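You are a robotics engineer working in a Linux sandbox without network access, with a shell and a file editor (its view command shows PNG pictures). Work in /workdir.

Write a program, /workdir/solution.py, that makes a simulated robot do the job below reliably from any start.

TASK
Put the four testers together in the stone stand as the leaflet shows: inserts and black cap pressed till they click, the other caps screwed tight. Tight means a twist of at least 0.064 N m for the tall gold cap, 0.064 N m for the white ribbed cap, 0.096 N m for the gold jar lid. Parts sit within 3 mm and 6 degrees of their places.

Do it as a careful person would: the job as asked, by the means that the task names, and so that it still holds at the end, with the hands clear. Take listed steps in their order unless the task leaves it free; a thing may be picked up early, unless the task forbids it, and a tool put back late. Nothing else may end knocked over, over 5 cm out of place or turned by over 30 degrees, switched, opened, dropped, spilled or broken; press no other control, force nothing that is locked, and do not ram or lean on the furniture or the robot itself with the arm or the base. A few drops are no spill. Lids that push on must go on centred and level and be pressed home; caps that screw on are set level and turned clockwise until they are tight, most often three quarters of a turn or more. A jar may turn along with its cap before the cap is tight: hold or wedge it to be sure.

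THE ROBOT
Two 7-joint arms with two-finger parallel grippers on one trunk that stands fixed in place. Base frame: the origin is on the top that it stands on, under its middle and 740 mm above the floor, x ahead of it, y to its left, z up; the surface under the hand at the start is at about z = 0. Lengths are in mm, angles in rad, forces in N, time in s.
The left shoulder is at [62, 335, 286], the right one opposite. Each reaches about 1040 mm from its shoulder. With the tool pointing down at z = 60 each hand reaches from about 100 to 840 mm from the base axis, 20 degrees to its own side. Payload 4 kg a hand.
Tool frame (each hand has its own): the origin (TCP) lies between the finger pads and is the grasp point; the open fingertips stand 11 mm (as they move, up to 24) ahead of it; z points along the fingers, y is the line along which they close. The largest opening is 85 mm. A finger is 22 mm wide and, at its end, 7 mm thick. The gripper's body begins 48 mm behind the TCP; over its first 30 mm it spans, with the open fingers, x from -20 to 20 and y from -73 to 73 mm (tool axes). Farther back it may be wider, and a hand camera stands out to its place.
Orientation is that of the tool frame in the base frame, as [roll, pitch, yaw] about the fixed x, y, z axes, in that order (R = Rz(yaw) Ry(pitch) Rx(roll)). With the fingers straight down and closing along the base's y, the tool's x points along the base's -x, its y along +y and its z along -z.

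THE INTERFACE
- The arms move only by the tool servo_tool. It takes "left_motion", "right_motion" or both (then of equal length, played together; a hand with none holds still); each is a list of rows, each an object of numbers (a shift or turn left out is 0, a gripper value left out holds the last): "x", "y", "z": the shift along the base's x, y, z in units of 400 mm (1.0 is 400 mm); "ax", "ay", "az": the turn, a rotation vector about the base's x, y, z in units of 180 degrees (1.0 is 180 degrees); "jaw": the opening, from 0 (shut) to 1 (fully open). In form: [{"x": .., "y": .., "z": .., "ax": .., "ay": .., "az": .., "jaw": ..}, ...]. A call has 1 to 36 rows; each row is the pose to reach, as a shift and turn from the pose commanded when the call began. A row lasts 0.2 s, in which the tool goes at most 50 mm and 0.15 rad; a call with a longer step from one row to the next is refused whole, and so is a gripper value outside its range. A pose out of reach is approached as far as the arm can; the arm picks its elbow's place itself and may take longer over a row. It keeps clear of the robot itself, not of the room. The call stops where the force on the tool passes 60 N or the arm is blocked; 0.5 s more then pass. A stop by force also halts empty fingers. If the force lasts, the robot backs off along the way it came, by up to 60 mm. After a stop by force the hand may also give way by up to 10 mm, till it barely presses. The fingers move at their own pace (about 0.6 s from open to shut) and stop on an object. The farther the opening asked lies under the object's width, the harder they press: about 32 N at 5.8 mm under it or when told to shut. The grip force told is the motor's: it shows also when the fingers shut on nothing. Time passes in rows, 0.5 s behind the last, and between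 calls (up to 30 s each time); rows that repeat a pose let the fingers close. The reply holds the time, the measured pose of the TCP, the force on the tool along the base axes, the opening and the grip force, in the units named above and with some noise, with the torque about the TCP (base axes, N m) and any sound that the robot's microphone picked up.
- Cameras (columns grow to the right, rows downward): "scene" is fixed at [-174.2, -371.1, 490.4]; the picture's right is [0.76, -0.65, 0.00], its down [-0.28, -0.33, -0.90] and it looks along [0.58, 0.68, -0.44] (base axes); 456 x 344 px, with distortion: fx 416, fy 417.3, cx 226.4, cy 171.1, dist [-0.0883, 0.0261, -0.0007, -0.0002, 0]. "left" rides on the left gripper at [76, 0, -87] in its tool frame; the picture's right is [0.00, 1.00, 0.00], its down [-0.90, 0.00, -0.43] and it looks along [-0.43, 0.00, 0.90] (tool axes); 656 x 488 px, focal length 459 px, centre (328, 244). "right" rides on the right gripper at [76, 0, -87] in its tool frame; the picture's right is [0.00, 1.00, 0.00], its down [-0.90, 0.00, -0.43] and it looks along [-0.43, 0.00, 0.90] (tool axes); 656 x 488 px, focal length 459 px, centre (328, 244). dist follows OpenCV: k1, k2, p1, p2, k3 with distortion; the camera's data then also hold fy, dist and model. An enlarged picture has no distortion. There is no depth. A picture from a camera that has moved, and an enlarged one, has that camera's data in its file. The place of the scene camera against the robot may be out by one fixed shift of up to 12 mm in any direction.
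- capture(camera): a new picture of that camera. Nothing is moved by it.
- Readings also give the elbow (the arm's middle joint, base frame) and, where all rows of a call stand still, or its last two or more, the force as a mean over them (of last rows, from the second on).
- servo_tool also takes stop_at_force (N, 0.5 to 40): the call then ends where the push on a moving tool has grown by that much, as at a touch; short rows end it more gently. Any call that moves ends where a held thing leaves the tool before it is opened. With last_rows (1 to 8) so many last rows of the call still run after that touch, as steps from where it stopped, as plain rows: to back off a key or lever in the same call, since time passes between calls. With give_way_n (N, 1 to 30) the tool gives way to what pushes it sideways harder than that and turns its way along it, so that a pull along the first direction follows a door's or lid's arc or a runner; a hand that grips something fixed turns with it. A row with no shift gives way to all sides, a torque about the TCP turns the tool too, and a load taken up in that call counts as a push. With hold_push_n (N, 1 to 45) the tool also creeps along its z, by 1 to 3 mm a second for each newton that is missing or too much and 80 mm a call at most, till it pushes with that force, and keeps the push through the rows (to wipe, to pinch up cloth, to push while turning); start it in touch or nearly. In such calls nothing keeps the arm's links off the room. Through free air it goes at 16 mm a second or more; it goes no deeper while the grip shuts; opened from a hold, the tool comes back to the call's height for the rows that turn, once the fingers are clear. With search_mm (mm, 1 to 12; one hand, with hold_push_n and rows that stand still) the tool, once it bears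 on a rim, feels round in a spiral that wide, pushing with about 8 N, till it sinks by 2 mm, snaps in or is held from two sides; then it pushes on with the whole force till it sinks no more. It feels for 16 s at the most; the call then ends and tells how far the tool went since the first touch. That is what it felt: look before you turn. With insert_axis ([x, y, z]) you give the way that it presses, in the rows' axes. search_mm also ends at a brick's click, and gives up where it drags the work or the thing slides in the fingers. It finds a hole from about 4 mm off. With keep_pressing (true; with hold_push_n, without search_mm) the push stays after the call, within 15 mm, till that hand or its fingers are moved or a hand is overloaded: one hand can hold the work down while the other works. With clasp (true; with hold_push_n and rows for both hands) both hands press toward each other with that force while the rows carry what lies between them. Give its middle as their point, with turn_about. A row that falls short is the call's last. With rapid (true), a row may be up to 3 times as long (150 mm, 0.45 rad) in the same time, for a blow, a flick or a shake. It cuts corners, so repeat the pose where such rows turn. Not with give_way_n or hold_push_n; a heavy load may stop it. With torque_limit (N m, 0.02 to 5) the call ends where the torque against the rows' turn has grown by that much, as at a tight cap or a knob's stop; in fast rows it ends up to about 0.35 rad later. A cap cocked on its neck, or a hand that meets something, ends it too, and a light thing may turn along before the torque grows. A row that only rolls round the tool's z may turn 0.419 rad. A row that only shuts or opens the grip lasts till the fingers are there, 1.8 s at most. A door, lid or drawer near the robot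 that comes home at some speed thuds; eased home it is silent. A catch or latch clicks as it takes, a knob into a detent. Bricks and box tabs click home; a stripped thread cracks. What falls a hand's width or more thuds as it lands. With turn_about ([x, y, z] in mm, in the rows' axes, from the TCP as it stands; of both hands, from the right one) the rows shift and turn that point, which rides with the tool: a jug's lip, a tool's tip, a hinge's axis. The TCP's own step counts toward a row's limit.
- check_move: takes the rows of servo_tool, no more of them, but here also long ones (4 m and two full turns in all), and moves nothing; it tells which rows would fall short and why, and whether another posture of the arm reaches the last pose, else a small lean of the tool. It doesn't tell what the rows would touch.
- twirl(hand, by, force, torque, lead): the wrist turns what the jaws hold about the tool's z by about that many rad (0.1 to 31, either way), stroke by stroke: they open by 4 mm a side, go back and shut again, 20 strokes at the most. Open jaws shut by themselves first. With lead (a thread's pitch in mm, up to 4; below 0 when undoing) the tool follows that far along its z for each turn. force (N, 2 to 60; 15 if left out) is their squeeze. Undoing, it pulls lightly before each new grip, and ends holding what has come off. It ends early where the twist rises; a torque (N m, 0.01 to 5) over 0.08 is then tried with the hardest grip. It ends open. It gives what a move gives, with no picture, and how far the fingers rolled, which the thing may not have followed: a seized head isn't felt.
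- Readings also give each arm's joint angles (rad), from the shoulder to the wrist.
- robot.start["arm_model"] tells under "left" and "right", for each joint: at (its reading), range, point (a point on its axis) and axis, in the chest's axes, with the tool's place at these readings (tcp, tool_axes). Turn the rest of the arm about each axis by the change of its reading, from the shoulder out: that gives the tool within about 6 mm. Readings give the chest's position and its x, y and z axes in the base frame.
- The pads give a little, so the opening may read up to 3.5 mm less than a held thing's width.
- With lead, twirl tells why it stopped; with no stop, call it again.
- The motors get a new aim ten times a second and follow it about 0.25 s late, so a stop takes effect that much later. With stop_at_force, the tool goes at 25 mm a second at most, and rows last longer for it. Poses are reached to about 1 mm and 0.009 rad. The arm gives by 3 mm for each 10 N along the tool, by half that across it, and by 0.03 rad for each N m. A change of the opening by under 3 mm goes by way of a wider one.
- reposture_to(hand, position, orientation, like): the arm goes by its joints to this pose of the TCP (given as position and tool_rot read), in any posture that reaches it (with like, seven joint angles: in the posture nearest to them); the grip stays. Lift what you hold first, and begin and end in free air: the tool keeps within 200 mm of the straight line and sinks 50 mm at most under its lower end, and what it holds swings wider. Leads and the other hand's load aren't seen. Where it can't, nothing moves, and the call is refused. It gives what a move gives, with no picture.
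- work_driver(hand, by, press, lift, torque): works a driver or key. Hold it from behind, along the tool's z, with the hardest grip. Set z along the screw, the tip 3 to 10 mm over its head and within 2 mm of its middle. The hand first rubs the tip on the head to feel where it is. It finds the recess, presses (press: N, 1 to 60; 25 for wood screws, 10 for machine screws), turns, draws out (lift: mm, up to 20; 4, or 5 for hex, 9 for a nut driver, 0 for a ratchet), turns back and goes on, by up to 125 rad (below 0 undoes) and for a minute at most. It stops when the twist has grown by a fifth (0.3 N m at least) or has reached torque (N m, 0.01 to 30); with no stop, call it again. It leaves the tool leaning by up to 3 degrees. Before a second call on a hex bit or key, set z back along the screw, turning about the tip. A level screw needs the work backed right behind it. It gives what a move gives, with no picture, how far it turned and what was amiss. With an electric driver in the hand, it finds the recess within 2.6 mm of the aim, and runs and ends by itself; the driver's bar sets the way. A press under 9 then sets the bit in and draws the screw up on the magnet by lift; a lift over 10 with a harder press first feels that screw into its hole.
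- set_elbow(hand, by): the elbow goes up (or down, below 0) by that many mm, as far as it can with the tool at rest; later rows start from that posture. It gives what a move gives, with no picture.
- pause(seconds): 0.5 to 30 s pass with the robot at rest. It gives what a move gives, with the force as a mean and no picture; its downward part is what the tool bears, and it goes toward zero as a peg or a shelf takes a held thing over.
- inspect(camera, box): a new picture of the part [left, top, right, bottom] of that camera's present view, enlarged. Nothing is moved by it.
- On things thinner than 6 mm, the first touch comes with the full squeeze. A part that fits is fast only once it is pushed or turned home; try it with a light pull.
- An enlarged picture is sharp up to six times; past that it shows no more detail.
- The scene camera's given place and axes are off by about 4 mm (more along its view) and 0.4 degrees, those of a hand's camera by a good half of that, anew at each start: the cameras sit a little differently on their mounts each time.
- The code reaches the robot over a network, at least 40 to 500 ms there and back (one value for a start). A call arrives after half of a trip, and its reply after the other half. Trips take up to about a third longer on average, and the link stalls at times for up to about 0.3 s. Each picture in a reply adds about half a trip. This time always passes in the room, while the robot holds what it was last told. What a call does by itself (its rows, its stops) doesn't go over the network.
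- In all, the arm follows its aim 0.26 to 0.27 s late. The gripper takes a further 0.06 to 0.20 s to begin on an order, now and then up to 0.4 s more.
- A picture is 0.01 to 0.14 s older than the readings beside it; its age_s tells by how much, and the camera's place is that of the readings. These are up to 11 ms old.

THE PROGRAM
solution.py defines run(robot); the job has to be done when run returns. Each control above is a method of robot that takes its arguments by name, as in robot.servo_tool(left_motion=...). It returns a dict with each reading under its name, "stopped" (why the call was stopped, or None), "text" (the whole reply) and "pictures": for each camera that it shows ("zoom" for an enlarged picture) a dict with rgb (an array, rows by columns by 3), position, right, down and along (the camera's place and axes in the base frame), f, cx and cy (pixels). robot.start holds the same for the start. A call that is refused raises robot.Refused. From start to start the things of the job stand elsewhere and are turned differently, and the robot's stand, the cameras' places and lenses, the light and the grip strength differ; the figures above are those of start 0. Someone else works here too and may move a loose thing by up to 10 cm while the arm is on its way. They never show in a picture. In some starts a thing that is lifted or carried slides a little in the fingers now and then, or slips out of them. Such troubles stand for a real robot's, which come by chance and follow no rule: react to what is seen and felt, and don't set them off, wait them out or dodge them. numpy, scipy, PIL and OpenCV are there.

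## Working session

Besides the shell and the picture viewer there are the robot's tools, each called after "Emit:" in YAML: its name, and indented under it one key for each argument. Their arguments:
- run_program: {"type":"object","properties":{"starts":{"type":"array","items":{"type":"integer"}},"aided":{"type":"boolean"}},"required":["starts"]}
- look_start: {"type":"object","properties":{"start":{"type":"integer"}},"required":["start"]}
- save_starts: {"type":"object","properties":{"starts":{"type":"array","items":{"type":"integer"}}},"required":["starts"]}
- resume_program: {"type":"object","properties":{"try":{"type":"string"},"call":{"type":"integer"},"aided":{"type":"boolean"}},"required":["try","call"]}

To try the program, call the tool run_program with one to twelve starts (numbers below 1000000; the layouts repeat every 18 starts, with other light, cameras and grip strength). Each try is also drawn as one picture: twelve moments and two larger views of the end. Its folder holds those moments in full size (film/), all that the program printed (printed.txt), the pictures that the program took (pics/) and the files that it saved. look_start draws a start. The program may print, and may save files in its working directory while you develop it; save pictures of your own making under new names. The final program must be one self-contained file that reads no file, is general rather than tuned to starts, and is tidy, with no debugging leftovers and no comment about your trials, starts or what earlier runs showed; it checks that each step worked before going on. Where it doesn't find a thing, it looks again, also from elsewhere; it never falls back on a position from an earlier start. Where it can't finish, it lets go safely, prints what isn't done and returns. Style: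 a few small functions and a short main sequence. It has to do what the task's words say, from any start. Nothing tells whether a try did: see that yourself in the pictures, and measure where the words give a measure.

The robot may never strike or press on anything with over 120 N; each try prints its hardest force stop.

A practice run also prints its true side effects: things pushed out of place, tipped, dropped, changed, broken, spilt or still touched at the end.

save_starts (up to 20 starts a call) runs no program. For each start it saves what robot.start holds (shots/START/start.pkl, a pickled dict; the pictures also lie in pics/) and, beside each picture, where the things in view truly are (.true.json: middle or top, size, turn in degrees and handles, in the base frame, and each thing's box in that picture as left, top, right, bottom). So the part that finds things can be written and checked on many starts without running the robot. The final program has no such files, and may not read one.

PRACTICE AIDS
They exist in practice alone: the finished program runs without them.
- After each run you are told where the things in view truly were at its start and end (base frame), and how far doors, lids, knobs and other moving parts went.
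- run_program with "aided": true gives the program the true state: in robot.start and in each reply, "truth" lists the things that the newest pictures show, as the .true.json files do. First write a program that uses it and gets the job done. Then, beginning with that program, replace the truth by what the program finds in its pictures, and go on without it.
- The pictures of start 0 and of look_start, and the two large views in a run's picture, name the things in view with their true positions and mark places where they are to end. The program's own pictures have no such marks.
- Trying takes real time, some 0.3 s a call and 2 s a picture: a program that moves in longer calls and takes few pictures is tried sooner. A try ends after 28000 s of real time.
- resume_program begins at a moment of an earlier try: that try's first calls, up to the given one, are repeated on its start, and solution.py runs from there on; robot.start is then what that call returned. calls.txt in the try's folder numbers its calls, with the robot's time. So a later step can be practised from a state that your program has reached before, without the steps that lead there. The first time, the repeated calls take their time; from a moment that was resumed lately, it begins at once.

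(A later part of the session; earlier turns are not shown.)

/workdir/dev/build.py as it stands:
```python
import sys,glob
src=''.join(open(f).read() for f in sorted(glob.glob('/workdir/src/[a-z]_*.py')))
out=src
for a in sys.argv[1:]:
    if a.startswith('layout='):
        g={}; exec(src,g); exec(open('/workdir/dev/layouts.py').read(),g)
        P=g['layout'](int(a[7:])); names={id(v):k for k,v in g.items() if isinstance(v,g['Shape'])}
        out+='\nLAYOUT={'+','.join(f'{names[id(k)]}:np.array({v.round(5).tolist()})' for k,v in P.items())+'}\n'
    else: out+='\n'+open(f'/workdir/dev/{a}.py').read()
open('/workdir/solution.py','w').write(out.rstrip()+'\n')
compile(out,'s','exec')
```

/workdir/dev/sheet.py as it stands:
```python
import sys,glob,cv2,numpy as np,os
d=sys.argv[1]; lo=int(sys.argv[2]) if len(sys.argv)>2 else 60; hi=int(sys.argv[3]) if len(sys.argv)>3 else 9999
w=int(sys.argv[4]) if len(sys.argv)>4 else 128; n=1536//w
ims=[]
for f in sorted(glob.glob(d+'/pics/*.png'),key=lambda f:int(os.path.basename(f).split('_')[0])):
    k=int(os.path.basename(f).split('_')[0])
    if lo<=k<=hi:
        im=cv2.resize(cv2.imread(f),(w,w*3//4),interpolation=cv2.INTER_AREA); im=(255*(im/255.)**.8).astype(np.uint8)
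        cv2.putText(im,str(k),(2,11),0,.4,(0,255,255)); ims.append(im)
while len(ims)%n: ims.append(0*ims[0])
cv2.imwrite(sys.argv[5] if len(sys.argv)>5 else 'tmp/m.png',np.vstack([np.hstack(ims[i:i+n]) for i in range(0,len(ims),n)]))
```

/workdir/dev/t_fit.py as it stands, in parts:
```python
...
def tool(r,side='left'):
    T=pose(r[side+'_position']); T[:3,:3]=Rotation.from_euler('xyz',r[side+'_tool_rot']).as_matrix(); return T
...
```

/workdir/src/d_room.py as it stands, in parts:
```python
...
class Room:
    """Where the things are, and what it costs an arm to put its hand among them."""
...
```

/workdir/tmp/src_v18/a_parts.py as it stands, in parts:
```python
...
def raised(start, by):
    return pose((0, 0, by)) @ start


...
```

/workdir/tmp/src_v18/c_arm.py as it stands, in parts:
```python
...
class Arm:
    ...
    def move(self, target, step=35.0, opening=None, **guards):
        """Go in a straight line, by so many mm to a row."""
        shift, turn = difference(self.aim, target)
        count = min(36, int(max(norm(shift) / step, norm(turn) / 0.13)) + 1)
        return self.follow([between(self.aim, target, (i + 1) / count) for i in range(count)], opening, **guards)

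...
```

Emit:
resume_program:
  try: "032_start97"
  call: 197
  aided: true

```text
start 97: the program ran to its end; ended at 404 s after 7 calls; force stops 0; side effects: none; picture: runs/033_start97/film.png
truly, at the start (base frame, mm): square roll-on bottle middle [413.0, 430.0, 32.0], turned -5.0 degrees; square spray bottle middle [176.0, 370.0, 34.0], turned -7.0 degrees; square oil bottle middle [347.0, 216.0, 26.0], turned 90.0 degrees; square cream jar middle [306.0, 349.0, 19.0], turned 173.0 degrees; roller ball middle [401.0, 263.0, 54.0], turned -90.0 degrees; tall gold cap middle [505.0, 227.0, 15.0], turned -50.0 degrees; spray pump middle [457.0, -72.0, 10.0], turned 137.0 degrees; black spray cap middle [355.0, 74.0, 16.0], turned -101.0 degrees; red dripper middle [401.0, 167.0, 53.0], turned -90.0 degrees; white ribbed cap middle [345.0, 261.0, 14.0], turned -9.0 degrees; inner lid middle [411.0, 34.0, 7.0], turned 92.0 degrees; gold jar lid middle [182.0, 63.0, 11.0], turned 79.0 degrees; teal t-shirt middle [445.0, 654.0, 18.0]; yellow basket middle [436.0, 655.0, 23.0], turned 90.0 degrees; brush cup middle [266.0, -130.0, 50.0], turned -85.0 degrees; folded teal t-shirt middle [181.0, 640.0, 31.0], turned -89.0 degrees
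truly, at the end (base frame, mm): square roll-on bottle middle [276.0, 268.0, 56.0], turned 0.0 degrees; square spray bottle middle [276.0, 212.0, 58.0], turned -90.0 degrees; square oil bottle middle [276.0, 156.0, 50.0], turned 0.0 degrees; square cream jar middle [276.0, 100.0, 43.0], turned 90.0 degrees; roller ball middle [401.0, 263.0, 54.0], turned -90.0 degrees; tall gold cap middle [505.0, 227.0, 15.0], turned -50.0 degrees; spray pump middle [457.0, -72.0, 10.0], turned 137.0 degrees; black spray cap middle [355.0, 74.0, 16.0], turned -101.0 degrees; red dripper middle [401.0, 167.0, 53.0], turned -90.0 degrees; white ribbed cap middle [345.0, 261.0, 14.0], turned -9.0 degrees; inner lid middle [276.0, 100.0, 65.0], turned 31.0 degrees; gold jar lid middle [182.0, 63.0, 11.0], turned 79.0 degrees; stone tester stand middle [276.0, 180.0, 20.0], turned -90.0 degrees; brush cup middle [266.0, -130.0, 50.0], turned -85.0 degrees; sloping side wall middle [278.0, -212.0, 52.0], turned -90.0 degrees; pocket front middle [401.0, -210.0, 32.0], turned 90.0 degrees
heard None [275.7, 99.8, 89.5] [-0.9, 0.4, 1.2] 11.5
let go [('square cream jar', [276.0, 100.0, 43.0], [24.0, 61.0], 0, 90.0), ('inner lid', [276.0, 100.0, 65.0], [58.0, 72.0], 0, 32.0), ('gold jar lid', [182.0, 63.0, 11.0], [0.0, 21.0], 0, 79.0)]
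grip 0.1
lifted [('square cream jar', [276.0, 100.0, 43.0], [24.0, 61.0], 0, 90.0), ('inner lid', [276.0, 100.0, 65.0], [58.0, 72.0], 0, 31.0), ('gold jar lid', [182.0, 63.0, 11.0], [0.0, 21.0], 0, 79.0)]
```

Emit:
resume_program:
  try: "032_start97"
  call: 488
  aided: true

```text
start 97: the program ran to its end; ended at 1124 s after 12 calls; force stops 0; side effects: none; picture: runs/034_start97/film.png
truly, at the start (base frame, mm): square roll-on bottle middle [413.0, 430.0, 32.0], turned -5.0 degrees; square spray bottle middle [176.0, 370.0, 34.0], turned -7.0 degrees; square oil bottle middle [347.0, 216.0, 26.0], turned 90.0 degrees; square cream jar middle [306.0, 349.0, 19.0], turned 173.0 degrees; roller ball middle [401.0, 263.0, 54.0], turned -90.0 degrees; tall gold cap middle [505.0, 227.0, 15.0], turned -50.0 degrees; spray pump middle [457.0, -72.0, 10.0], turned 137.0 degrees; black spray cap middle [355.0, 74.0, 16.0], turned -101.0 degrees; red dripper middle [401.0, 167.0, 53.0], turned -90.0 degrees; white ribbed cap middle [345.0, 261.0, 14.0], turned -9.0 degrees; inner lid middle [411.0, 34.0, 7.0], turned 92.0 degrees; gold jar lid middle [182.0, 63.0, 11.0], turned 79.0 degrees; teal t-shirt middle [445.0, 654.0, 18.0]; yellow basket middle [436.0, 655.0, 23.0], turned 90.0 degrees; brush cup middle [266.0, -130.0, 50.0], turned -85.0 degrees; folded teal t-shirt middle [181.0, 640.0, 31.0], turned -89.0 degrees
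truly, at the end (base frame, mm): square roll-on bottle middle [276.0, 268.0, 56.0], turned 0.0 degrees; square spray bottle middle [276.0, 212.0, 58.0], turned -90.0 degrees; square oil bottle middle [276.0, 156.0, 50.0], turned 1.0 degrees; square cream jar middle [276.0, 100.0, 43.0], turned 91.0 degrees; tall gold cap middle [276.0, 268.0, 91.0], turned -19.0 degrees; black spray cap middle [276.0, 212.0, 96.0], turned -162.0 degrees; white ribbed cap middle [276.0, 156.0, 78.0], turned 78.0 degrees; inner lid middle [276.0, 100.0, 65.0], turned -56.0 degrees; gold jar lid middle [386.0, -100.0, 11.0], turned -10.0 degrees; stone tester stand middle [276.0, 180.0, 20.0], turned -90.0 degrees; brush cup middle [266.0, -130.0, 50.0], turned -85.0 degrees; tester leaflet middle [649.0, 242.0, 133.0], turned -90.0 degrees
heard None [150.0, 529.5, 470.3] [-0.4, 0.1, -0.1] 30.3
{'name': 'square roll-on bottle', 'centre': [276.0, 268.0, 56.0], 'size': [22.0, 22.0, 63.0], 'yaw': 0.0, 'tilt': 0, 'foot_top_z': [24.0, 87.0]}
{'name': 'square spray bottle', 'centre': [276.0, 212.0, 58.0], 'size': [26.0, 26.0, 67.0], 'yaw': -90.0, 'tilt': 0, 'foot_top_z': [24.0, 91.0]}
{'name': 'square oil bottle', 'centre': [276.0, 156.0, 50.0], 'size': [30.0, 30.0, 51.0], 'yaw': 1.0, 'tilt': 0, 'foot_top_z': [24.0, 75.0]}
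{'name': 'square cream jar', 'centre': [276.0, 100.0, 43.0], 'size': [42.0, 42.0, 37.0], 'yaw': 91.0, 'tilt': 0, 'foot_top_z': [24.0, 61.0]}
{'name': 'tall gold cap', 'centre': [276.0, 268.0, 91.0], 'size': [21.0, 21.0, 29.0], 'yaw': -19.0, 'tilt': 0, 'foot_top_z': [77.0, 106.0]}
{'name': 'black spray cap', 'centre': [276.0, 212.0, 96.0], 'size': [25.0, 25.0, 31.0], 'yaw': -162.0, 'tilt': 0, 'foot_top_z': [81.0, 112.0]}
{'name': 'red dripper', 'centre': [276.0, 156.0, 78.0], 'size': [15.0, 15.0, 20.0], 'yaw': 91.0, 'tilt': 0, 'foot_top_z': [68.0, 88.0]}
{'name': 'white ribbed cap', 'centre': [276.0, 156.0, 78.0], 'size': [23.0, 23.0, 27.0], 'yaw': 78.0, 'tilt': 0, 'foot_top_z': [65.0, 92.0]}
{'name': 'inner lid', 'centre': [276.0, 100.0, 65.0], 'size': [34.0, 34.0, 14.0], 'yaw': -56.0, 'tilt': 0, 'foot_top_z': [58.0, 72.0]}
{'name': 'stone tester stand', 'centre': [276.0, 180.0, 20.0], 'size': [240.0, 80.0, 40.0], 'yaw': -90.0, 'tilt': 0, 'foot_top_z': [0.0, 40.0]}
```

```bash
cd /workdir; for d in 030_start80 030_start83 029_start77 024_start6* 020_start6*; do for e in runs/$d; do awk 'index($0,"STEP")==1{on=index($0,"STEP inner")==1} on' $e/log.txt | tail -7 | grep -v "^MATCH" | sed 's/  */ /g' | cut -c1-200; echo; done; done | head -90; cat runs/033_start97/calls.txt | tail -12
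```

```text
 #237 l servo_ 20 t=507.8 p=[275.9, 150.5, 89.0] F=[0.0, 1.2, 0.8] Tz=-0.04 yaw=-1.569 w=21.5 g=0.0 {'stop_at_force': 5} 
 #238 l servo_ 1 t=509.1 p=[276.1, 150.4, 89.1] F=[-0.1, 0.3, -0.6] Tz=0.0 yaw=-1.571 w=11.8 g=25.5 
 #239 l servo_ 21 t=511.9 p=[276.1, 150.2, 88.6] F=[-1.2, 0.3, 1.2] Tz=0.01 yaw=-1.569 w=11.8 g=25.1 {'stop_at_force': 22} stopped in row 10 (left hand): FORCE 
 #240 l servo_ 1 t=513.0 p=[276.1, 150.2, 88.5] F=[0.3, -0.8, 0.3] Tz=0.0 yaw=-1.569 w=21.6 g=0.1 
 #241 l servo_ 4 t=514.5 p=[275.8, 149.2, 184.4] F=[0.8, 0.0, 0.7] Tz=-0.03 yaw=-1.569 w=21.6 g=0.0 
DONE inner lid True 0.0

 #430 l servo_ 20 t=1057.7 p=[276.1, 149.9, 88.8] F=[0.8, -0.2, -0.6] Tz=0.0 yaw=-1.566 w=21.4 g=0.1 {'stop_at_force': 5} 
 #431 l servo_ 1 t=1059.2 p=[276.2, 149.7, 88.7] F=[-0.2, 0.1, 0.3] Tz=-0.02 yaw=-1.566 w=11.6 g=40.9 
 #432 l servo_ 21 t=1062.2 p=[276.2, 149.6, 88.7] F=[-0.4, -0.6, 1.4] Tz=-0.03 yaw=-1.566 w=11.6 g=41.1 {'stop_at_force': 22} stopped in row 11 (left hand): FORCE 
 #433 l servo_ 1 t=1063.4 p=[276.2, 149.6, 88.6] F=[-0.2, -1.0, 0.0] Tz=0.01 yaw=-1.566 w=21.3 g=0.1 
 #434 l servo_ 4 t=1065.0 p=[277.2, 150.5, 182.4] F=[0.3, 0.3, 0.3] Tz=-0.03 yaw=-1.566 w=21.3 g=0.0 
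DONE inner lid True 0.0

 #280 l servo_ 20 t=620.3 p=[275.5, 50.3, 88.6] F=[0.0, 0.2, -0.1] Tz=0.0 yaw=-1.569 w=21.3 g=0.0 {'stop_at_force': 5} 
 #281 l servo_ 1 t=621.3 p=[275.5, 50.0, 88.8] F=[0.3, 1.5, -0.4] Tz=0.02 yaw=-1.569 w=11.5 g=22.4 
 #282 l servo_ 21 t=624.6 p=[275.7, 49.9, 86.7] F=[-0.8, 1.1, 1.0] Tz=-0.01 yaw=-1.569 w=12.1 g=22.5 {'stop_at_force': 22} stopped in row 13 (left hand): FORCE {'heard': 'snap'}
 #283 l servo_ 1 t=626.1 p=[275.7, 49.9, 86.6] F=[0.6, 0.1, -1.0] Tz=-0.01 yaw=-1.569 w=22.5 g=0.0 
 #284 l servo_ 4 t=627.5 p=[276.7, 50.0, 181.4] F=[-1.0, 0.3, 0.0] Tz=0.01 yaw=-1.571 w=22.7 g=0.0 
DONE inner lid True 0.0

 #176 l servo_ 20 t=356.2 p=[275.9, 49.9, 88.6] F=[0.4, -0.1, 0.3] Tz=0.01 yaw=-1.569 w=21.7 g=0.1 {'stop_at_force': 5} 
 #177 l servo_ 1 t=357.4 p=[275.8, 49.9, 88.7] F=[-0.2, 0.1, -0.6] Tz=-0.01 yaw=-1.569 w=11.7 g=37.7 
 #178 l servo_ 21 t=360.7 p=[276.2, 50.1, 87.6] F=[-0.6, 0.1, 1.2] Tz=0.0 yaw=-1.569 w=11.7 g=37.6 {'stop_at_force': 22} stopped in row 13 (left hand): FORCE {'heard': 'snap'}
 #179 l servo_ 1 t=361.7 p=[276.2, 50.1, 87.5] F=[0.2, 0.1, 0.5] Tz=0.05 yaw=-1.569 w=21.4 g=0.1 
 #180 l servo_ 4 t=363.1 p=[275.4, 50.7, 183.8] F=[0.1, -0.6, 0.3] Tz=0.0 yaw=-1.569 w=21.7 g=0.1 
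DONE inner lid True 0.0

 #153 l servo_ 20 t=265.8 p=[275.8, 149.3, 88.2] F=[0.1, 0.1, -0.9] Tz=-0.03 yaw=-1.569 w=21.6 g=0.0 {'stop_at_force': 5} 
 #154 l servo_ 1 t=266.9 p=[275.8, 149.4, 88.3] F=[-0.4, 0.4, 0.8] Tz=0.0 yaw=-1.569 w=11.5 g=40.1 
 #155 l servo_ 21 t=269.6 p=[275.9, 149.1, 88.3] F=[0.3, 0.1, 1.0] Tz=0.02 yaw=-1.569 w=11.5 g=39.5 {'stop_at_force': 22} stopped in row 10 (left hand): FORCE 
 #156 l servo_ 1 t=271.1 p=[275.9, 149.2, 88.3] F=[-1.2, -0.6, 0.0] Tz=-0.02 yaw=-1.569 w=21.5 g=0.1 
 #157 l servo_ 4 t=272.5 p=[275.0, 148.3, 183.9] F=[-0.1, 0.2, 0.2] Tz=0.0 yaw=-1.569 w=21.5 g=0.1 
DONE inner lid True 0.0

 #225 l servo_ 19 t=432.6 p=[275.9, 101.4, 89.7] F=[-0.4, 0.8, -0.4] Tz=0.01 yaw=-1.566 w=21.3 g=0.0 {'stop_at_force': 5} 
 #226 l servo_ 1 t=433.8 p=[276.0, 101.3, 89.9] F=[0.4, 0.0, -0.4] Tz=0.0 yaw=-1.566 w=11.3 g=23.6 
 #227 l servo_ 21 t=437.1 p=[276.2, 100.7, 86.6] F=[-0.3, 0.1, 0.5] Tz=-0.01 yaw=-1.566 w=11.3 g=23.8 {'stop_at_force': 22} stopped in row 13 (left hand): FORCE {'heard': 'snap'}
 #228 l servo_ 1 t=438.2 p=[275.1, 100.4, 86.5] F=[0.2, -0.4, -0.4] Tz=-0.01 yaw=-1.566 w=21.5 g=0.0 
 #229 l servo_ 4 t=439.6 p=[276.4, 97.8, 183.3] F=[0.1, -0.9, -1.2] Tz=-0.02 yaw=-1.566 w=21.5 g=0.1 
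DONE inner lid True 0.0

 #169 l servo_ 20 t=320.3 p=[276.2, 50.2, 88.0] F=[0.2, -0.8, -0.3] Tz=0.0 yaw=-1.569 w=21.7 g=0.0 {'stop_at_force': 5} 
 #170 l servo_ 1 t=321.6 p=[276.3, 50.1, 89.1] F=[0.1, -0.4, -0.2] Tz=-0.01 yaw=-1.569 w=11.6 g=41.8 
 #171 l servo_ 21 t=324.7 p=[276.1, 50.4, 87.9] F=[-1.2, 0.9, 1.1] Tz=0.0 yaw=-1.569 w=11.6 g=42.2 {'stop_at_force': 22} stopped in row 12 (left hand): FORCE {'heard': 'snap'}
 #172 l servo_ 1 t=325.7 p=[276.2, 50.3, 87.8] F=[-0.6, 0.8, 0.7] Tz=0.0 yaw=-1.569 w=21.5 g=0.0 
 #173 l servo_ 4 t=327.2 p=[276.0, 50.0, 183.7] F=[-0.7, -0.5, -0.6] Tz=0.03 yaw=-1.569 w=21.5 g=0.0 
DONE inner lid True 0.0

 #259 l servo_ 19 t=567.7 p=[276.5, 49.9, 89.4] F=[0.5, 0.7, 0.2] Tz=-0.04 yaw=-1.569 w=21.7 g=0.1 {'stop_at_force': 5} 
 #260 l servo_ 1 t=569.2 p=[276.4, 50.1, 89.2] F=[-0.1, -0.2, 0.0] Tz=0.02 yaw=-1.569 w=11.3 g=36.8 
 #261 l servo_ 21 t=572.5 p=[275.7, 50.1, 88.1] F=[-0.9, -0.3, 0.9] Tz=-0.02 yaw=-1.569 w=11.3 g=36.9 {'stop_at_force': 22} stopped in row 11 (left hand): FORCE {'heard': 'snap'}
 #262 l servo_ 1 t=573.8 p=[275.7, 50.1, 88.0] F=[0.0, -0.3, -0.2] Tz=-0.02 yaw=-1.569 w=21.5 g=0.0 
 #263 l servo_ 4 t=576.3 p=[276.3, 48.8, 182.3] F=[0.3, -0.1, 0.0] Tz=-0.01 yaw=-1.569 w=21.5 g=0.0 
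DONE inner lid True 0.0

 #149 l servo_ 20 t=274.2 p=[276.7, 99.2, 89.0] F=[-0.3, 0.6, 0.1] Tz=0.0 yaw=-1.576 w=22.1 g=0.0 {'stop_at_force': 5} 
 #150 l servo_ 1 t=275.4 p=[276.7, 99.2, 89.0] F=[0.1, 0.6, -0.5] Tz=0.01 yaw=-1.571 w=11.5 g=22.0 
 #151 l servo_ 21 t=278.3 p=[276.8, 99.2, 87.8] F=[0.2, -0.1, 0.2] Tz=-0.01 yaw=-1.571 w=11.9 g=21.7 {'stop_at_force': 22} stopped in row 11 (left hand): FORCE 
 #152 l servo_ 1 t=279.3 p=[276.1, 100.1, 87.6] F=[0.4, 0.3, -0.6] Tz=0.02 yaw=-1.571 w=21.7 g=0.1 
 #153 l servo_ 4 t=280.7 p=[275.7, 99.5, 183.2] F=[0.0, -0.1, 0.0] Tz=0.03 yaw=-1.571 w=21.7 g=0.0 
DONE inner lid True 0.0

 #236 l servo_ 19 t=526.7 p=[275.8, 150.2, 88.7] F=[-0.5, -0.5, 0.3] Tz=-0.02 yaw=-1.567 w=21.6 g=0.0 {'stop_at_force': 5} 
 #237 l servo_ 1 t=527.9 p=[275.9, 150.2, 88.8] F=[0.7, -0.5, 1.4] Tz=-0.03 yaw=-1.567 w=11.7 g=27.8 
 #238 l servo_ 21 t=530.7 p=[276.2, 150.0, 88.6] F=[0.2, 0.2, 1.9] Tz=-0.03 yaw=-1.567 w=11.7 g=27.1 {'stop_at_force': 22} stopped in row 10 (left hand): FORCE 
 #239 l servo_ 1 t=532.1 p=[276.3, 150.0, 88.6] F=[1.0, 0.7, 1.2] Tz=0.02 yaw=-1.567 w=21.7 g=0.0 
 #240 l servo_ 4 t=533.8 p=[274.9, 149.0, 184.6] F=[1.5, -0.1, 0.0] Tz=0.02 yaw=-1.567 w=21.7 g=0.1 
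DONE inner lid True 0.0

 #153 l servo_ 20 t=303.8 p=[275.8, 150.5, 89.4] F=[0.6, -0.2, 0.1] Tz=-0.04 yaw=-1.569 w=22.1 g=0.1 {'stop_at_force': 5} 
 #154 l servo_ 1 t=305.2 p=[276.0, 150.5, 89.6] F=[0.8, -0.1, -0.1] Tz=0.0 yaw=-1.569 w=11.5 g=38.6 
 #155 l servo_ 21 t=308.0 p=[276.1, 150.4, 88.2] F=[-0.1, -0.1, 0.7] Tz=0.01 yaw=-1.569 w=11.5 g=39.0 {'stop_at_force': 22} stopped in row 10 (left hand): FORCE {'heard': 'snap'}
 #156 l servo_ 1 t=309.1 p=[275.5, 149.8, 88.3] F=[-0.7, -0.1, 0.8] Tz=-0.01 yaw=-1.569 w=21.2 g=0.1 
 #157 l servo_ 4 t=310.7 p=[276.0, 151.4, 183.5] F=[0.2, 0.3, -0.1] Tz=0.0 yaw=-1.569 w=21.2 g=0.0 
DONE inner lid True 0.0

 #149 l servo_ 20 t=333.8 p=[275.6, 49.8, 88.8] F=[-0.6, 0.9, 0.0] Tz=-0.01 yaw=-1.573 w=21.0 g=0.0 {'stop_at_force': 5} 
 #150 l servo_ 1 t=335.1 p=[276.6, 50.2, 89.2] F=[-1.3, 0.1, 0.8] Tz=0.0 yaw=-1.573 w=11.6 g=36.8 
 #151 l servo_ 21 t=338.5 p=[276.5, 49.8, 88.0] F=[0.3, 0.2, 0.3] Tz=0.0 yaw=-1.573 w=11.6 g=37.1 {'stop_at_force': 22} stopped in row 12 (left hand): FORCE {'heard': 'snap'}
 #152 l servo_ 1 t=340.0 p=[276.2, 50.9, 87.9] F=[-0.9, -0.4, 0.2] Tz=-0.01 yaw=-1.573 w=21.0 g=0.0 
 #153 l servo_ 4 t=341.8 p=[275.9, 49.6, 182.5] F=[-0.5, -0.3, -0.5] Tz=-0.01 yaw=-1.573 w=21.0 g=0.0 
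DONE inner lid True 0.0

 #177 l servo_ 20 t=359.9 p=[275.2, 149.9, 89.0] F=[0.7, -0.2, 0.3] Tz=0.01 yaw=-1.571 w=21.7 g=0.0 {'stop_at_force': 5} 
 #178 l servo_ 1 t=361.0 p=[276.2, 149.3, 88.9] F=[-0.1, -0.1, -0.3] Tz=0.01 yaw=-1.571 w=11.9 g=40.5 
 #179 l servo_ 21 t=363.9 p=[276.2, 149.5, 87.7] F=[0.5, 0.5, 0.5] Tz=0.0 yaw=-1.571 w=11.9 g=39.9 {'stop_at_force': 22} stopped in row 11 (left hand): FORCE {'heard': 'snap'}
 #180 l servo_ 1 t=365.5 p=[276.2, 149.5, 87.7] F=[0.1, 0.6, -0.4] Tz=-0.01 yaw=-1.571 w=21.6 g=0.0 
 #181 l servo_ 4 t=367.0 p=[276.0, 150.5, 182.1] F=[0.1, -0.7, -0.2] Tz=0.03 yaw=-1.569 w=21.6 g=0.0 
DONE inner lid True 0.0
193 381.9 s servo_tool
194 382.3 s inspect
195 387.6 s servo_tool
196 388.9 s servo_tool
197 391.7 s servo_tool
198 393.1 s servo_tool
199 395.0 s servo_tool
200 395.5 s capture
201 400.2 s servo_tool
202 401.6 s servo_tool
203 403.1 s servo_tool
204 403.6 s capture
```

```bash
cd /workdir; for e in runs/0[123]*; do [ -f $e/log.txt ] || continue; awk 'index($0,"STEP")==1{on=index($0,"STEP inner")==1} on' $e/log.txt | awk -v e=$e '/snap/{match($0,/stop_at_force.: [0-9]+|hold_push/); s=s" SNAP("substr($0,RSTART+15,RLENGTH-15)")"} /^MATCH inner lid.*\[5[78].0, 7/{match($0,/\(\[.*/); s=s" "substr($0,RSTART)} END{if(s~/\[/)print e,s}'; done | cut -c1-190; sed -n 183,195p runs/032_start97/calls.txt
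```

```text
runs/013_start40  SNAP( 6) ([276.0, 100.0, 64.0], 134.0, 0, [57.0, 71.0])
runs/013_start41  SNAP( 6) ([276.0, 50.0, 64.0], -119.0, 0, [57.0, 71.0])
runs/014_start42  SNAP( 6) ([276.0, 50.0, 64.0], -34.0, 0, [57.0, 71.0])
runs/014_start43  SNAP() ([276.0, 100.0, 65.0], 34.0, 0, [58.0, 72.0])
runs/014_start44  ([276.0, 150.0, 65.0], -155.0, 0, [58.0, 72.0]) ([276.0, 150.0, 65.0], -155.0, 0, [58.0, 72.0]) SNAP( 22)
runs/014_start45  SNAP( 6) ([276.0, 150.0, 64.0], 113.0, 0, [57.0, 71.0])
runs/015_start46  SNAP( 6) ([276.0, 50.0, 64.0], -24.0, 0, [57.0, 71.0])
runs/015_start47  ([276.0, 150.0, 65.0], 117.0, 0, [58.0, 72.0]) ([276.0, 150.0, 65.0], 117.0, 0, [58.0, 72.0]) SNAP( 22)
runs/016_start48  SNAP( 6) ([276.0, 50.0, 64.0], 150.0, 0, [57.0, 71.0])
runs/016_start50  SNAP() ([275.0, 99.0, 65.0], -101.0, 0, [58.0, 72.0])
runs/018_start39  SNAP( 6) ([226.0, 400.0, 64.0], -109.0, 0, [57.0, 71.0])
runs/018_start49  ([277.0, 150.0, 65.0], 49.0, 0, [58.0, 72.0]) ([277.0, 150.0, 65.0], 49.0, 0, [58.0, 72.0]) SNAP( 22)
runs/026_start72  ([277.0, 150.0, 65.0], 58.0, 0, [58.0, 72.0]) ([277.0, 150.0, 65.0], 58.0, 0, [58.0, 72.0]) SNAP( 22)
runs/026_start73  ([276.0, 50.0, 65.0], -4.0, 0, [58.0, 72.0]) ([276.0, 50.0, 65.0], -4.0, 0, [58.0, 72.0]) SNAP( 22)
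runs/026_start76  ([276.0, 100.0, 65.0], 138.0, 0, [58.0, 72.0]) ([276.0, 100.0, 65.0], 138.0, 0, [58.0, 72.0]) SNAP( 22)
runs/027_start71  ([276.0, 150.0, 65.0], 112.0, 0, [58.0, 72.0]) ([276.0, 150.0, 65.0], 112.0, 0, [58.0, 72.0]) SNAP( 22)
runs/027_start72  ([276.0, 149.0, 65.0], -18.0, 0, [58.0, 72.0]) ([276.0, 149.0, 65.0], -18.0, 0, [58.0, 72.0]) SNAP( 22)
runs/027_start73  ([276.0, 50.0, 65.0], -5.0, 0, [58.0, 72.0]) ([276.0, 50.0, 65.0], -5.0, 0, [58.0, 72.0]) SNAP( 22)
runs/027_start76  ([277.0, 100.0, 65.0], 135.0, 0, [58.0, 72.0]) ([277.0, 100.0, 65.0], 135.0, 0, [58.0, 72.0]) SNAP( 22)
runs/028_start74  ([276.0, 450.0, 65.0], 115.0, 0, [58.0, 72.0]) ([276.0, 450.0, 65.0], 115.0, 0, [58.0, 72.0]) SNAP( 22)
runs/028_start75  SNAP( 6) ([226.0, 400.0, 64.0], -38.0, 0, [57.0, 71.0]) ([226.0, 400.0, 64.0], -38.0, 0, [57.0, 71.0])
runs/028_start79  ([276.0, 100.0, 65.0], 27.0, 0, [58.0, 72.0]) ([276.0, 100.0, 65.0], 27.0, 0, [58.0, 72.0]) SNAP( 22)
runs/028_start82  SNAP( 6) ([276.0, 50.0, 64.0], -143.0, 0, [57.0, 71.0]) ([276.0, 50.0, 64.0], -143.0, 0, [57.0, 71.0])
runs/029_start77  ([276.0, 50.0, 65.0], -107.0, 0, [58.0, 72.0]) ([276.0, 50.0, 65.0], -107.0, 0, [58.0, 72.0]) SNAP( 22)
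runs/029_start80  SNAP() ([276.0, 149.0, 65.0], -152.0, 0, [58.0, 72.0]) ([276.0, 149.0, 65.0], -152.0, 0, [58.0, 72.0])
runs/029_start83  ([276.0, 149.0, 65.0], 125.0, 0, [58.0, 72.0]) ([276.0, 149.0, 65.0], 125.0, 0, [58.0, 72.0]) SNAP( 22)
runs/029_start86  ([276.0, 100.0, 65.0], 140.0, 0, [58.0, 72.0]) ([276.0, 100.0, 65.0], 140.0, 0, [58.0, 72.0]) SNAP( 22)
runs/030_start80  SNAP( 6) ([276.0, 150.0, 64.0], -153.0, 0, [57.0, 71.0]) ([276.0, 150.0, 64.0], -153.0, 0, [57.0, 71.0])
runs/030_start83  SNAP( 6) ([276.0, 150.0, 64.0], 65.0, 0, [57.0, 71.0]) ([276.0, 150.0, 64.0], 65.0, 0, [57.0, 71.0])
183 367.9 s reposture_to
184 369.4 s servo_tool
185 369.8 s inspect
186 372.2 s servo_tool
187 374.2 s servo_tool
188 375.8 s servo_tool
189 377.5 s servo_tool
190 377.9 s inspect
191 379.5 s reposture_to
192 380.8 s servo_tool
193 381.9 s servo_tool
194 382.3 s inspect
195 387.6 s servo_tool
```

```bash
cd /workdir; for e in 014_start43 016_start50 029_start80; do awk 'index($0,"STEP")==1{on=index($0,"STEP inner")==1} on' runs/$e/log.txt | tail -18 | sed 's/  */ /g' | cut -c1-260; echo; done; grep -h "heard" runs/0[123]*/log.txt | grep -o "'heard': '[^']*'" | sort | uniq -c
```

```text
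 #131 l servo_ 1 t=241.2 p=[411.5, 32.8, 126.3] F=[0.1, 1.0, 0.5] Tz=0.01 yaw=-0.52 w=21.8 g=0.1 
MATCH inner lid 0.90 [410.7 33.7 6.5] tilt=0 ([411.0, 34.0, 7.0], 92.0, 0, [0.0, 14.0])
 #133 l servo_ 3 t=242.7 p=[410.0, 33.3, 78.2] F=[-0.4, -0.5, 0.2] Tz=-0.02 yaw=-0.576 w=21.8 g=0.0 
 #134 l servo_ 10 t=245.3 p=[410.4, 34.0, 29.5] F=[-0.8, -0.2, 0.5] Tz=-0.01 yaw=-0.574 w=21.8 g=0.1 {'stop_at_force': 5} 
 #135 l servo_ 1 t=246.5 p=[410.3, 34.0, 30.6] F=[-0.7, -0.5, 0.2] Tz=0.02 yaw=-0.574 w=11.6 g=31.6 
HELD inner lid [410.7 33.7 6.5] tilt=0 ([411.0, 33.0, 7.0], 92.0, 0, [0.0, 14.0])
 #137 l servo_ 7 t=248.8 p=[411.0, 33.8, 90.0] F=[-0.1, 0.2, -0.4] Tz=0.01 yaw=-0.574 w=11.6 g=32.3 
 #138 l servo_ 3 t=250.0 p=[410.5, 33.5, 190.4] F=[-0.2, -0.4, -0.9] Tz=0.02 yaw=-0.574 w=11.6 g=32.0 
 #139 l repost 0 t=253.3 p=[275.6, 100.1, 190.3] F=[0.2, 0.5, -0.4] Tz=0.04 yaw=-1.569 w=11.6 g=31.7 
 #140 l servo_ 3 t=254.5 p=[275.6, 100.2, 116.4] F=[0.8, 0.0, -0.1] Tz=-0.02 yaw=-1.578 w=11.6 g=32.3 
HELD inner lid [275.6 99.8 92.3] tilt=0 ([276.0, 99.0, 93.0], 34.0, 0, [86.0, 100.0])
LIKE 0.41
 #142 l servo_ 6 t=256.5 p=[275.3, 100.6, 96.3] F=[-0.2, 0.4, 0.4] Tz=0.0 yaw=-1.576 w=11.6 g=32.0 
 #143 l servo_ 7 t=258.2 p=[275.7, 100.9, 88.7] F=[0.2, -0.3, 0.7] Tz=-0.02 yaw=-1.576 w=11.6 g=31.8 {'stop_at_force': 6} stopped in row 5 (left hand): FORCE 
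 #144 l servo_ 1 t=259.7 p=[275.4, 100.6, 88.6] F=[0.0, 0.2, -0.1] Tz=-0.01 yaw=-1.576 w=22.6 g=0.1 {'heard': 'snap'}
 #145 l servo_ 4 t=261.1 p=[275.7, 100.3, 184.7] F=[0.0, 0.0, -0.1] Tz=0.0 yaw=-1.576 w=22.6 g=0.0 
MATCH inner lid 0.79 [275.4 100.6 64.8] tilt=0 ([276.0, 100.0, 65.0], 34.0, 0, [58.0, 72.0])
DONE inner lid True 0.0

 #200 l servo_ 1 t=400.6 p=[274.2, -49.5, 127.3] F=[-0.5, -0.6, 0.8] Tz=-0.01 yaw=0.783 w=22.1 g=0.0 
MATCH inner lid 0.88 [263.9 -62.2 6.5] tilt=0 ([264.0, -61.0, 7.0], 34.0, 0, [0.0, 14.0])
 #202 l servo_ 3 t=402.5 p=[270.0, -55.7, 78.1] F=[0.1, 0.5, 0.0] Tz=-0.02 yaw=0.783 w=22.1 g=0.1 
 #203 l servo_ 10 t=405.2 p=[266.0, -59.6, 32.0] F=[0.1, 0.8, 0.2] Tz=0.02 yaw=0.783 w=22.1 g=0.1 {'stop_at_force': 5} 
 #204 l servo_ 1 t=406.4 p=[265.9, -59.5, 32.1] F=[0.4, 1.3, 0.6] Tz=-0.02 yaw=0.783 w=11.4 g=32.1 
HELD inner lid [263.5 -61.8 6.5] tilt=0 ([264.0, -61.0, 7.0], 34.0, 0, [0.0, 14.0])
 #206 l servo_ 7 t=409.1 p=[265.8, -59.7, 91.9] F=[0.6, 0.7, -0.2] Tz=0.0 yaw=0.783 w=11.4 g=31.6 
 #207 l servo_ 3 t=410.4 p=[264.6, -59.0, 189.8] F=[-0.2, 0.9, -0.4] Tz=0.0 yaw=0.783 w=11.4 g=32.0 
 #208 l repost 0 t=417.9 p=[276.0, 96.9, 189.8] F=[0.4, -0.4, 0.4] Tz=-0.01 yaw=-1.566 w=11.4 g=31.3 
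 #209 l servo_ 3 t=419.4 p=[274.6, 98.6, 117.6] F=[-0.5, -0.4, -0.3] Tz=-0.03 yaw=-1.575 w=11.4 g=31.7 
HELD inner lid [274.7 101.8 92. ] tilt=0 ([274.0, 101.0, 92.0], -101.0, 0, [86.0, 99.0])
LIKE 0.51
 #211 l servo_ 6 t=421.8 p=[275.7, 97.4, 98.0] F=[-1.2, 0.5, -0.8] Tz=0.01 yaw=-1.576 w=11.4 g=31.9 
 #212 l servo_ 7 t=423.7 p=[275.2, 96.6, 90.6] F=[0.5, 1.1, 0.8] Tz=-0.01 yaw=-1.574 w=11.4 g=31.7 {'stop_at_force': 6} stopped in row 5 (left hand): FORCE 
 #213 l servo_ 1 t=425.4 p=[275.2, 96.6, 90.5] F=[-0.9, -0.5, -0.8] Tz=0.02 yaw=-1.574 w=22.3 g=0.2 {'heard': 'snap'}
 #214 l servo_ 4 t=426.9 p=[275.2, 82.9, 185.6] F=[-0.3, -0.8, 0.0] Tz=0.02 yaw=-1.576 w=22.3 g=0.1 
MATCH inner lid 0.71 [275.2 99.5 64.8] tilt=0 ([275.0, 99.0, 65.0], -101.0, 0, [58.0, 72.0])
DONE inner lid True 0.0

 #260 l servo_ 3 t=567.6 p=[274.4, 147.1, 117.9] F=[0.0, 0.6, 0.1] Tz=0.03 yaw=-1.576 w=11.4 g=24.8 
HELD inner lid [274.5 150.4 92.5] tilt=0 ([275.0, 150.0, 93.0], -152.0, 0, [86.0, 100.0])
LIKE 0.56
 #262 l servo_ 6 t=570.0 p=[275.7, 147.4, 97.5] F=[0.5, -0.2, -0.9] Tz=0.01 yaw=-1.574 w=11.4 g=24.2 
 #263 l servo_ 7 t=571.6 p=[275.7, 146.6, 90.2] F=[0.6, 0.1, 1.4] Tz=0.0 yaw=-1.574 w=11.4 g=24.4 {'stop_at_force': 6} stopped in row 5 (left hand): FORCE 
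 #264 l servo_ 1 t=572.7 p=[275.8, 146.6, 90.1] F=[0.1, -0.7, -0.6] Tz=-0.04 yaw=-1.566 w=21.3 g=0.1 {'heard': 'snap'}
 #265 l servo_ 4 t=574.4 p=[275.0, 133.4, 184.8] F=[-0.6, 0.2, -0.3] Tz=-0.02 yaw=-1.565 w=21.3 g=0.1 
MATCH inner lid 0.68 [275.9 150. 64.8] tilt=0 ([276.0, 149.0, 65.0], -152.0, 0, [58.0, 72.0])
 #267 l repost 0 t=576.5 p=[275.7, 149.8, 189.8] F=[0.6, -0.2, -0.4] Tz=-0.02 yaw=-1.571 w=21.3 g=0.0 
 #268 l servo_ 1 t=577.5 p=[274.9, 150.6, 183.9] F=[1.0, 0.1, 0.3] Tz=0.01 yaw=-1.571 w=21.3 g=0.0 
 #269 l servo_ 1 t=578.4 p=[275.1, 150.8, 183.7] F=[1.0, 0.6, -0.2] Tz=-0.01 yaw=-1.571 w=21.3 g=0.0 
MATCH inner lid 0.71 [275.9 149.7 64.8] tilt=0 ([276.0, 149.0, 65.0], -152.0, 0, [58.0, 72.0])
 #271 l servo_ 20 t=583.5 p=[275.4, 149.7, 88.3] F=[0.9, -0.4, 0.0] Tz=-0.01 yaw=-1.571 w=21.3 g=0.1 {'stop_at_force': 5} 
 #272 l servo_ 1 t=584.8 p=[275.4, 149.8, 88.1] F=[0.9, -0.4, 0.3] Tz=0.0 yaw=-1.571 w=11.5 g=24.8 
 #273 l servo_ 21 t=587.6 p=[276.1, 149.8, 87.9] F=[0.5, 0.5, 1.1] Tz=0.01 yaw=-1.571 w=11.5 g=24.8 {'stop_at_force': 22} stopped in row 10 (left hand): FORCE 
 #274 l servo_ 1 t=588.9 p=[276.0, 149.8, 87.8] F=[0.2, -1.1, 0.5] Tz=0.02 yaw=-1.571 w=21.6 g=0.0 
 #275 l servo_ 4 t=590.4 p=[276.2, 149.9, 183.3] F=[0.0, -0.9, -0.6] Tz=0.0 yaw=-1.571 w=21.6 g=0.0 
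DONE inner lid True 0.0

    250 'heard': 'snap'
     80 'heard': 'thud'
      2 'heard': 'thud, thud'
```

```bash
cd /workdir; cat > dev/probe2.py <<'E'
def run(robot):
    room = Room(robot); arm = room.arm
    def tell(tag):
        seen = {t['name']: t for c in ('left', 'scene') for t in robot.capture(camera=c)['truth']}
        print(tag, arm.tool[2, 3], arm.opening, [(t['name'], t['centre'], t['foot_top_z'], t['tilt']) for t in seen.values() if 'cream' in t['name'] or 'inner' in t['name']])
    tell('held')
    arm.move(raised(arm.aim, 8), 1, stop_at_force=4); tell('lifted')
    print(robot.pause(seconds=3)['left_wrist_force']); tell('after 3 s')
E
python dev/build.py probe2
```

```text
(no output)
```

Emit:
resume_program:
  try: "032_start97"
  call: 197
  aided: true

```text
start 97: the program ran to its end; ended at 403 s after 8 calls; force stops 0; side effects: tester liner is still touched; picture: runs/035_start97/film.png
truly, at the start (base frame, mm): square roll-on bottle middle [413.0, 430.0, 32.0], turned -5.0 degrees; square spray bottle middle [176.0, 370.0, 34.0], turned -7.0 degrees; square oil bottle middle [347.0, 216.0, 26.0], turned 90.0 degrees; square cream jar middle [306.0, 349.0, 19.0], turned 173.0 degrees; roller ball middle [401.0, 263.0, 54.0], turned -90.0 degrees; tall gold cap middle [505.0, 227.0, 15.0], turned -50.0 degrees; spray pump middle [457.0, -72.0, 10.0], turned 137.0 degrees; black spray cap middle [355.0, 74.0, 16.0], turned -101.0 degrees; red dripper middle [401.0, 167.0, 53.0], turned -90.0 degrees; white ribbed cap middle [345.0, 261.0, 14.0], turned -9.0 degrees; inner lid middle [411.0, 34.0, 7.0], turned 92.0 degrees; gold jar lid middle [182.0, 63.0, 11.0], turned 79.0 degrees; teal t-shirt middle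 [445.0, 654.0, 18.0]; yellow basket middle [436.0, 655.0, 23.0], turned 90.0 degrees; brush cup middle [266.0, -130.0, 50.0], turned -85.0 degrees; folded teal t-shirt middle [181.0, 640.0, 31.0], turned -89.0 degrees
truly, at the end (base frame, mm): square roll-on bottle middle [276.0, 268.0, 56.0], turned 0.0 degrees; square spray bottle middle [276.0, 212.0, 58.0], turned -90.0 degrees; square oil bottle middle [276.0, 156.0, 50.0], turned 0.0 degrees; square cream jar middle [275.0, 100.0, 51.0], turned 90.0 degrees; roller ball middle [401.0, 263.0, 54.0], turned -90.0 degrees; tall gold cap middle [505.0, 227.0, 15.0], turned -50.0 degrees; spray pump middle [457.0, -72.0, 10.0], turned 137.0 degrees; black spray cap middle [355.0, 74.0, 16.0], turned -101.0 degrees; red dripper middle [401.0, 167.0, 53.0], turned -90.0 degrees; white ribbed cap middle [345.0, 261.0, 14.0], turned -9.0 degrees; inner lid middle [276.0, 100.0, 73.0], turned 31.0 degrees; gold jar lid middle [182.0, 63.0, 11.0], turned 79.0 degrees; stone tester stand middle [276.0, 180.0, 20.0], turned -90.0 degrees; brush cup middle [266.0, -130.0, 50.0], turned -85.0 degrees; sloping side wall middle [278.0, -212.0, 52.0], turned -90.0 degrees; sloping side wall middle [278.0, -254.0, 52.0], turned -90.0 degrees
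held 89.5 11.5 [('square cream jar', [276.0, 100.0, 43.0], [24.0, 61.0], 0), ('inner lid', [276.0, 100.0, 65.0], [58.0, 72.0], 0)]
lifted 98.2 11.5 [('square cream jar', [275.0, 100.0, 51.0], [32.0, 70.0], 0), ('inner lid', [276.0, 100.0, 74.0], [67.0, 80.0], 0)]
[1.2, -1.6, -0.5]
after 3 s 98.2 11.5 [('square cream jar', [275.0, 100.0, 51.0], [32.0, 69.0], 0), ('inner lid', [276.0, 100.0, 73.0], [67.0, 80.0], 0)]
```

```bash
cd /workdir; python dev/build.py; cmp solution.py tmp/final_v18.py && cmp solution.py runs/032_start98/solution.py && echo same; python dev/sheet.py runs/032_start98 60 9999 128 tmp/m.png; python dev/sheet.py runs/032_start95 60 9999 128 tmp/m2.png; python dev/sheet.py runs/032_start96 60 9999 128 tmp/m3.png
```

```text
same
```

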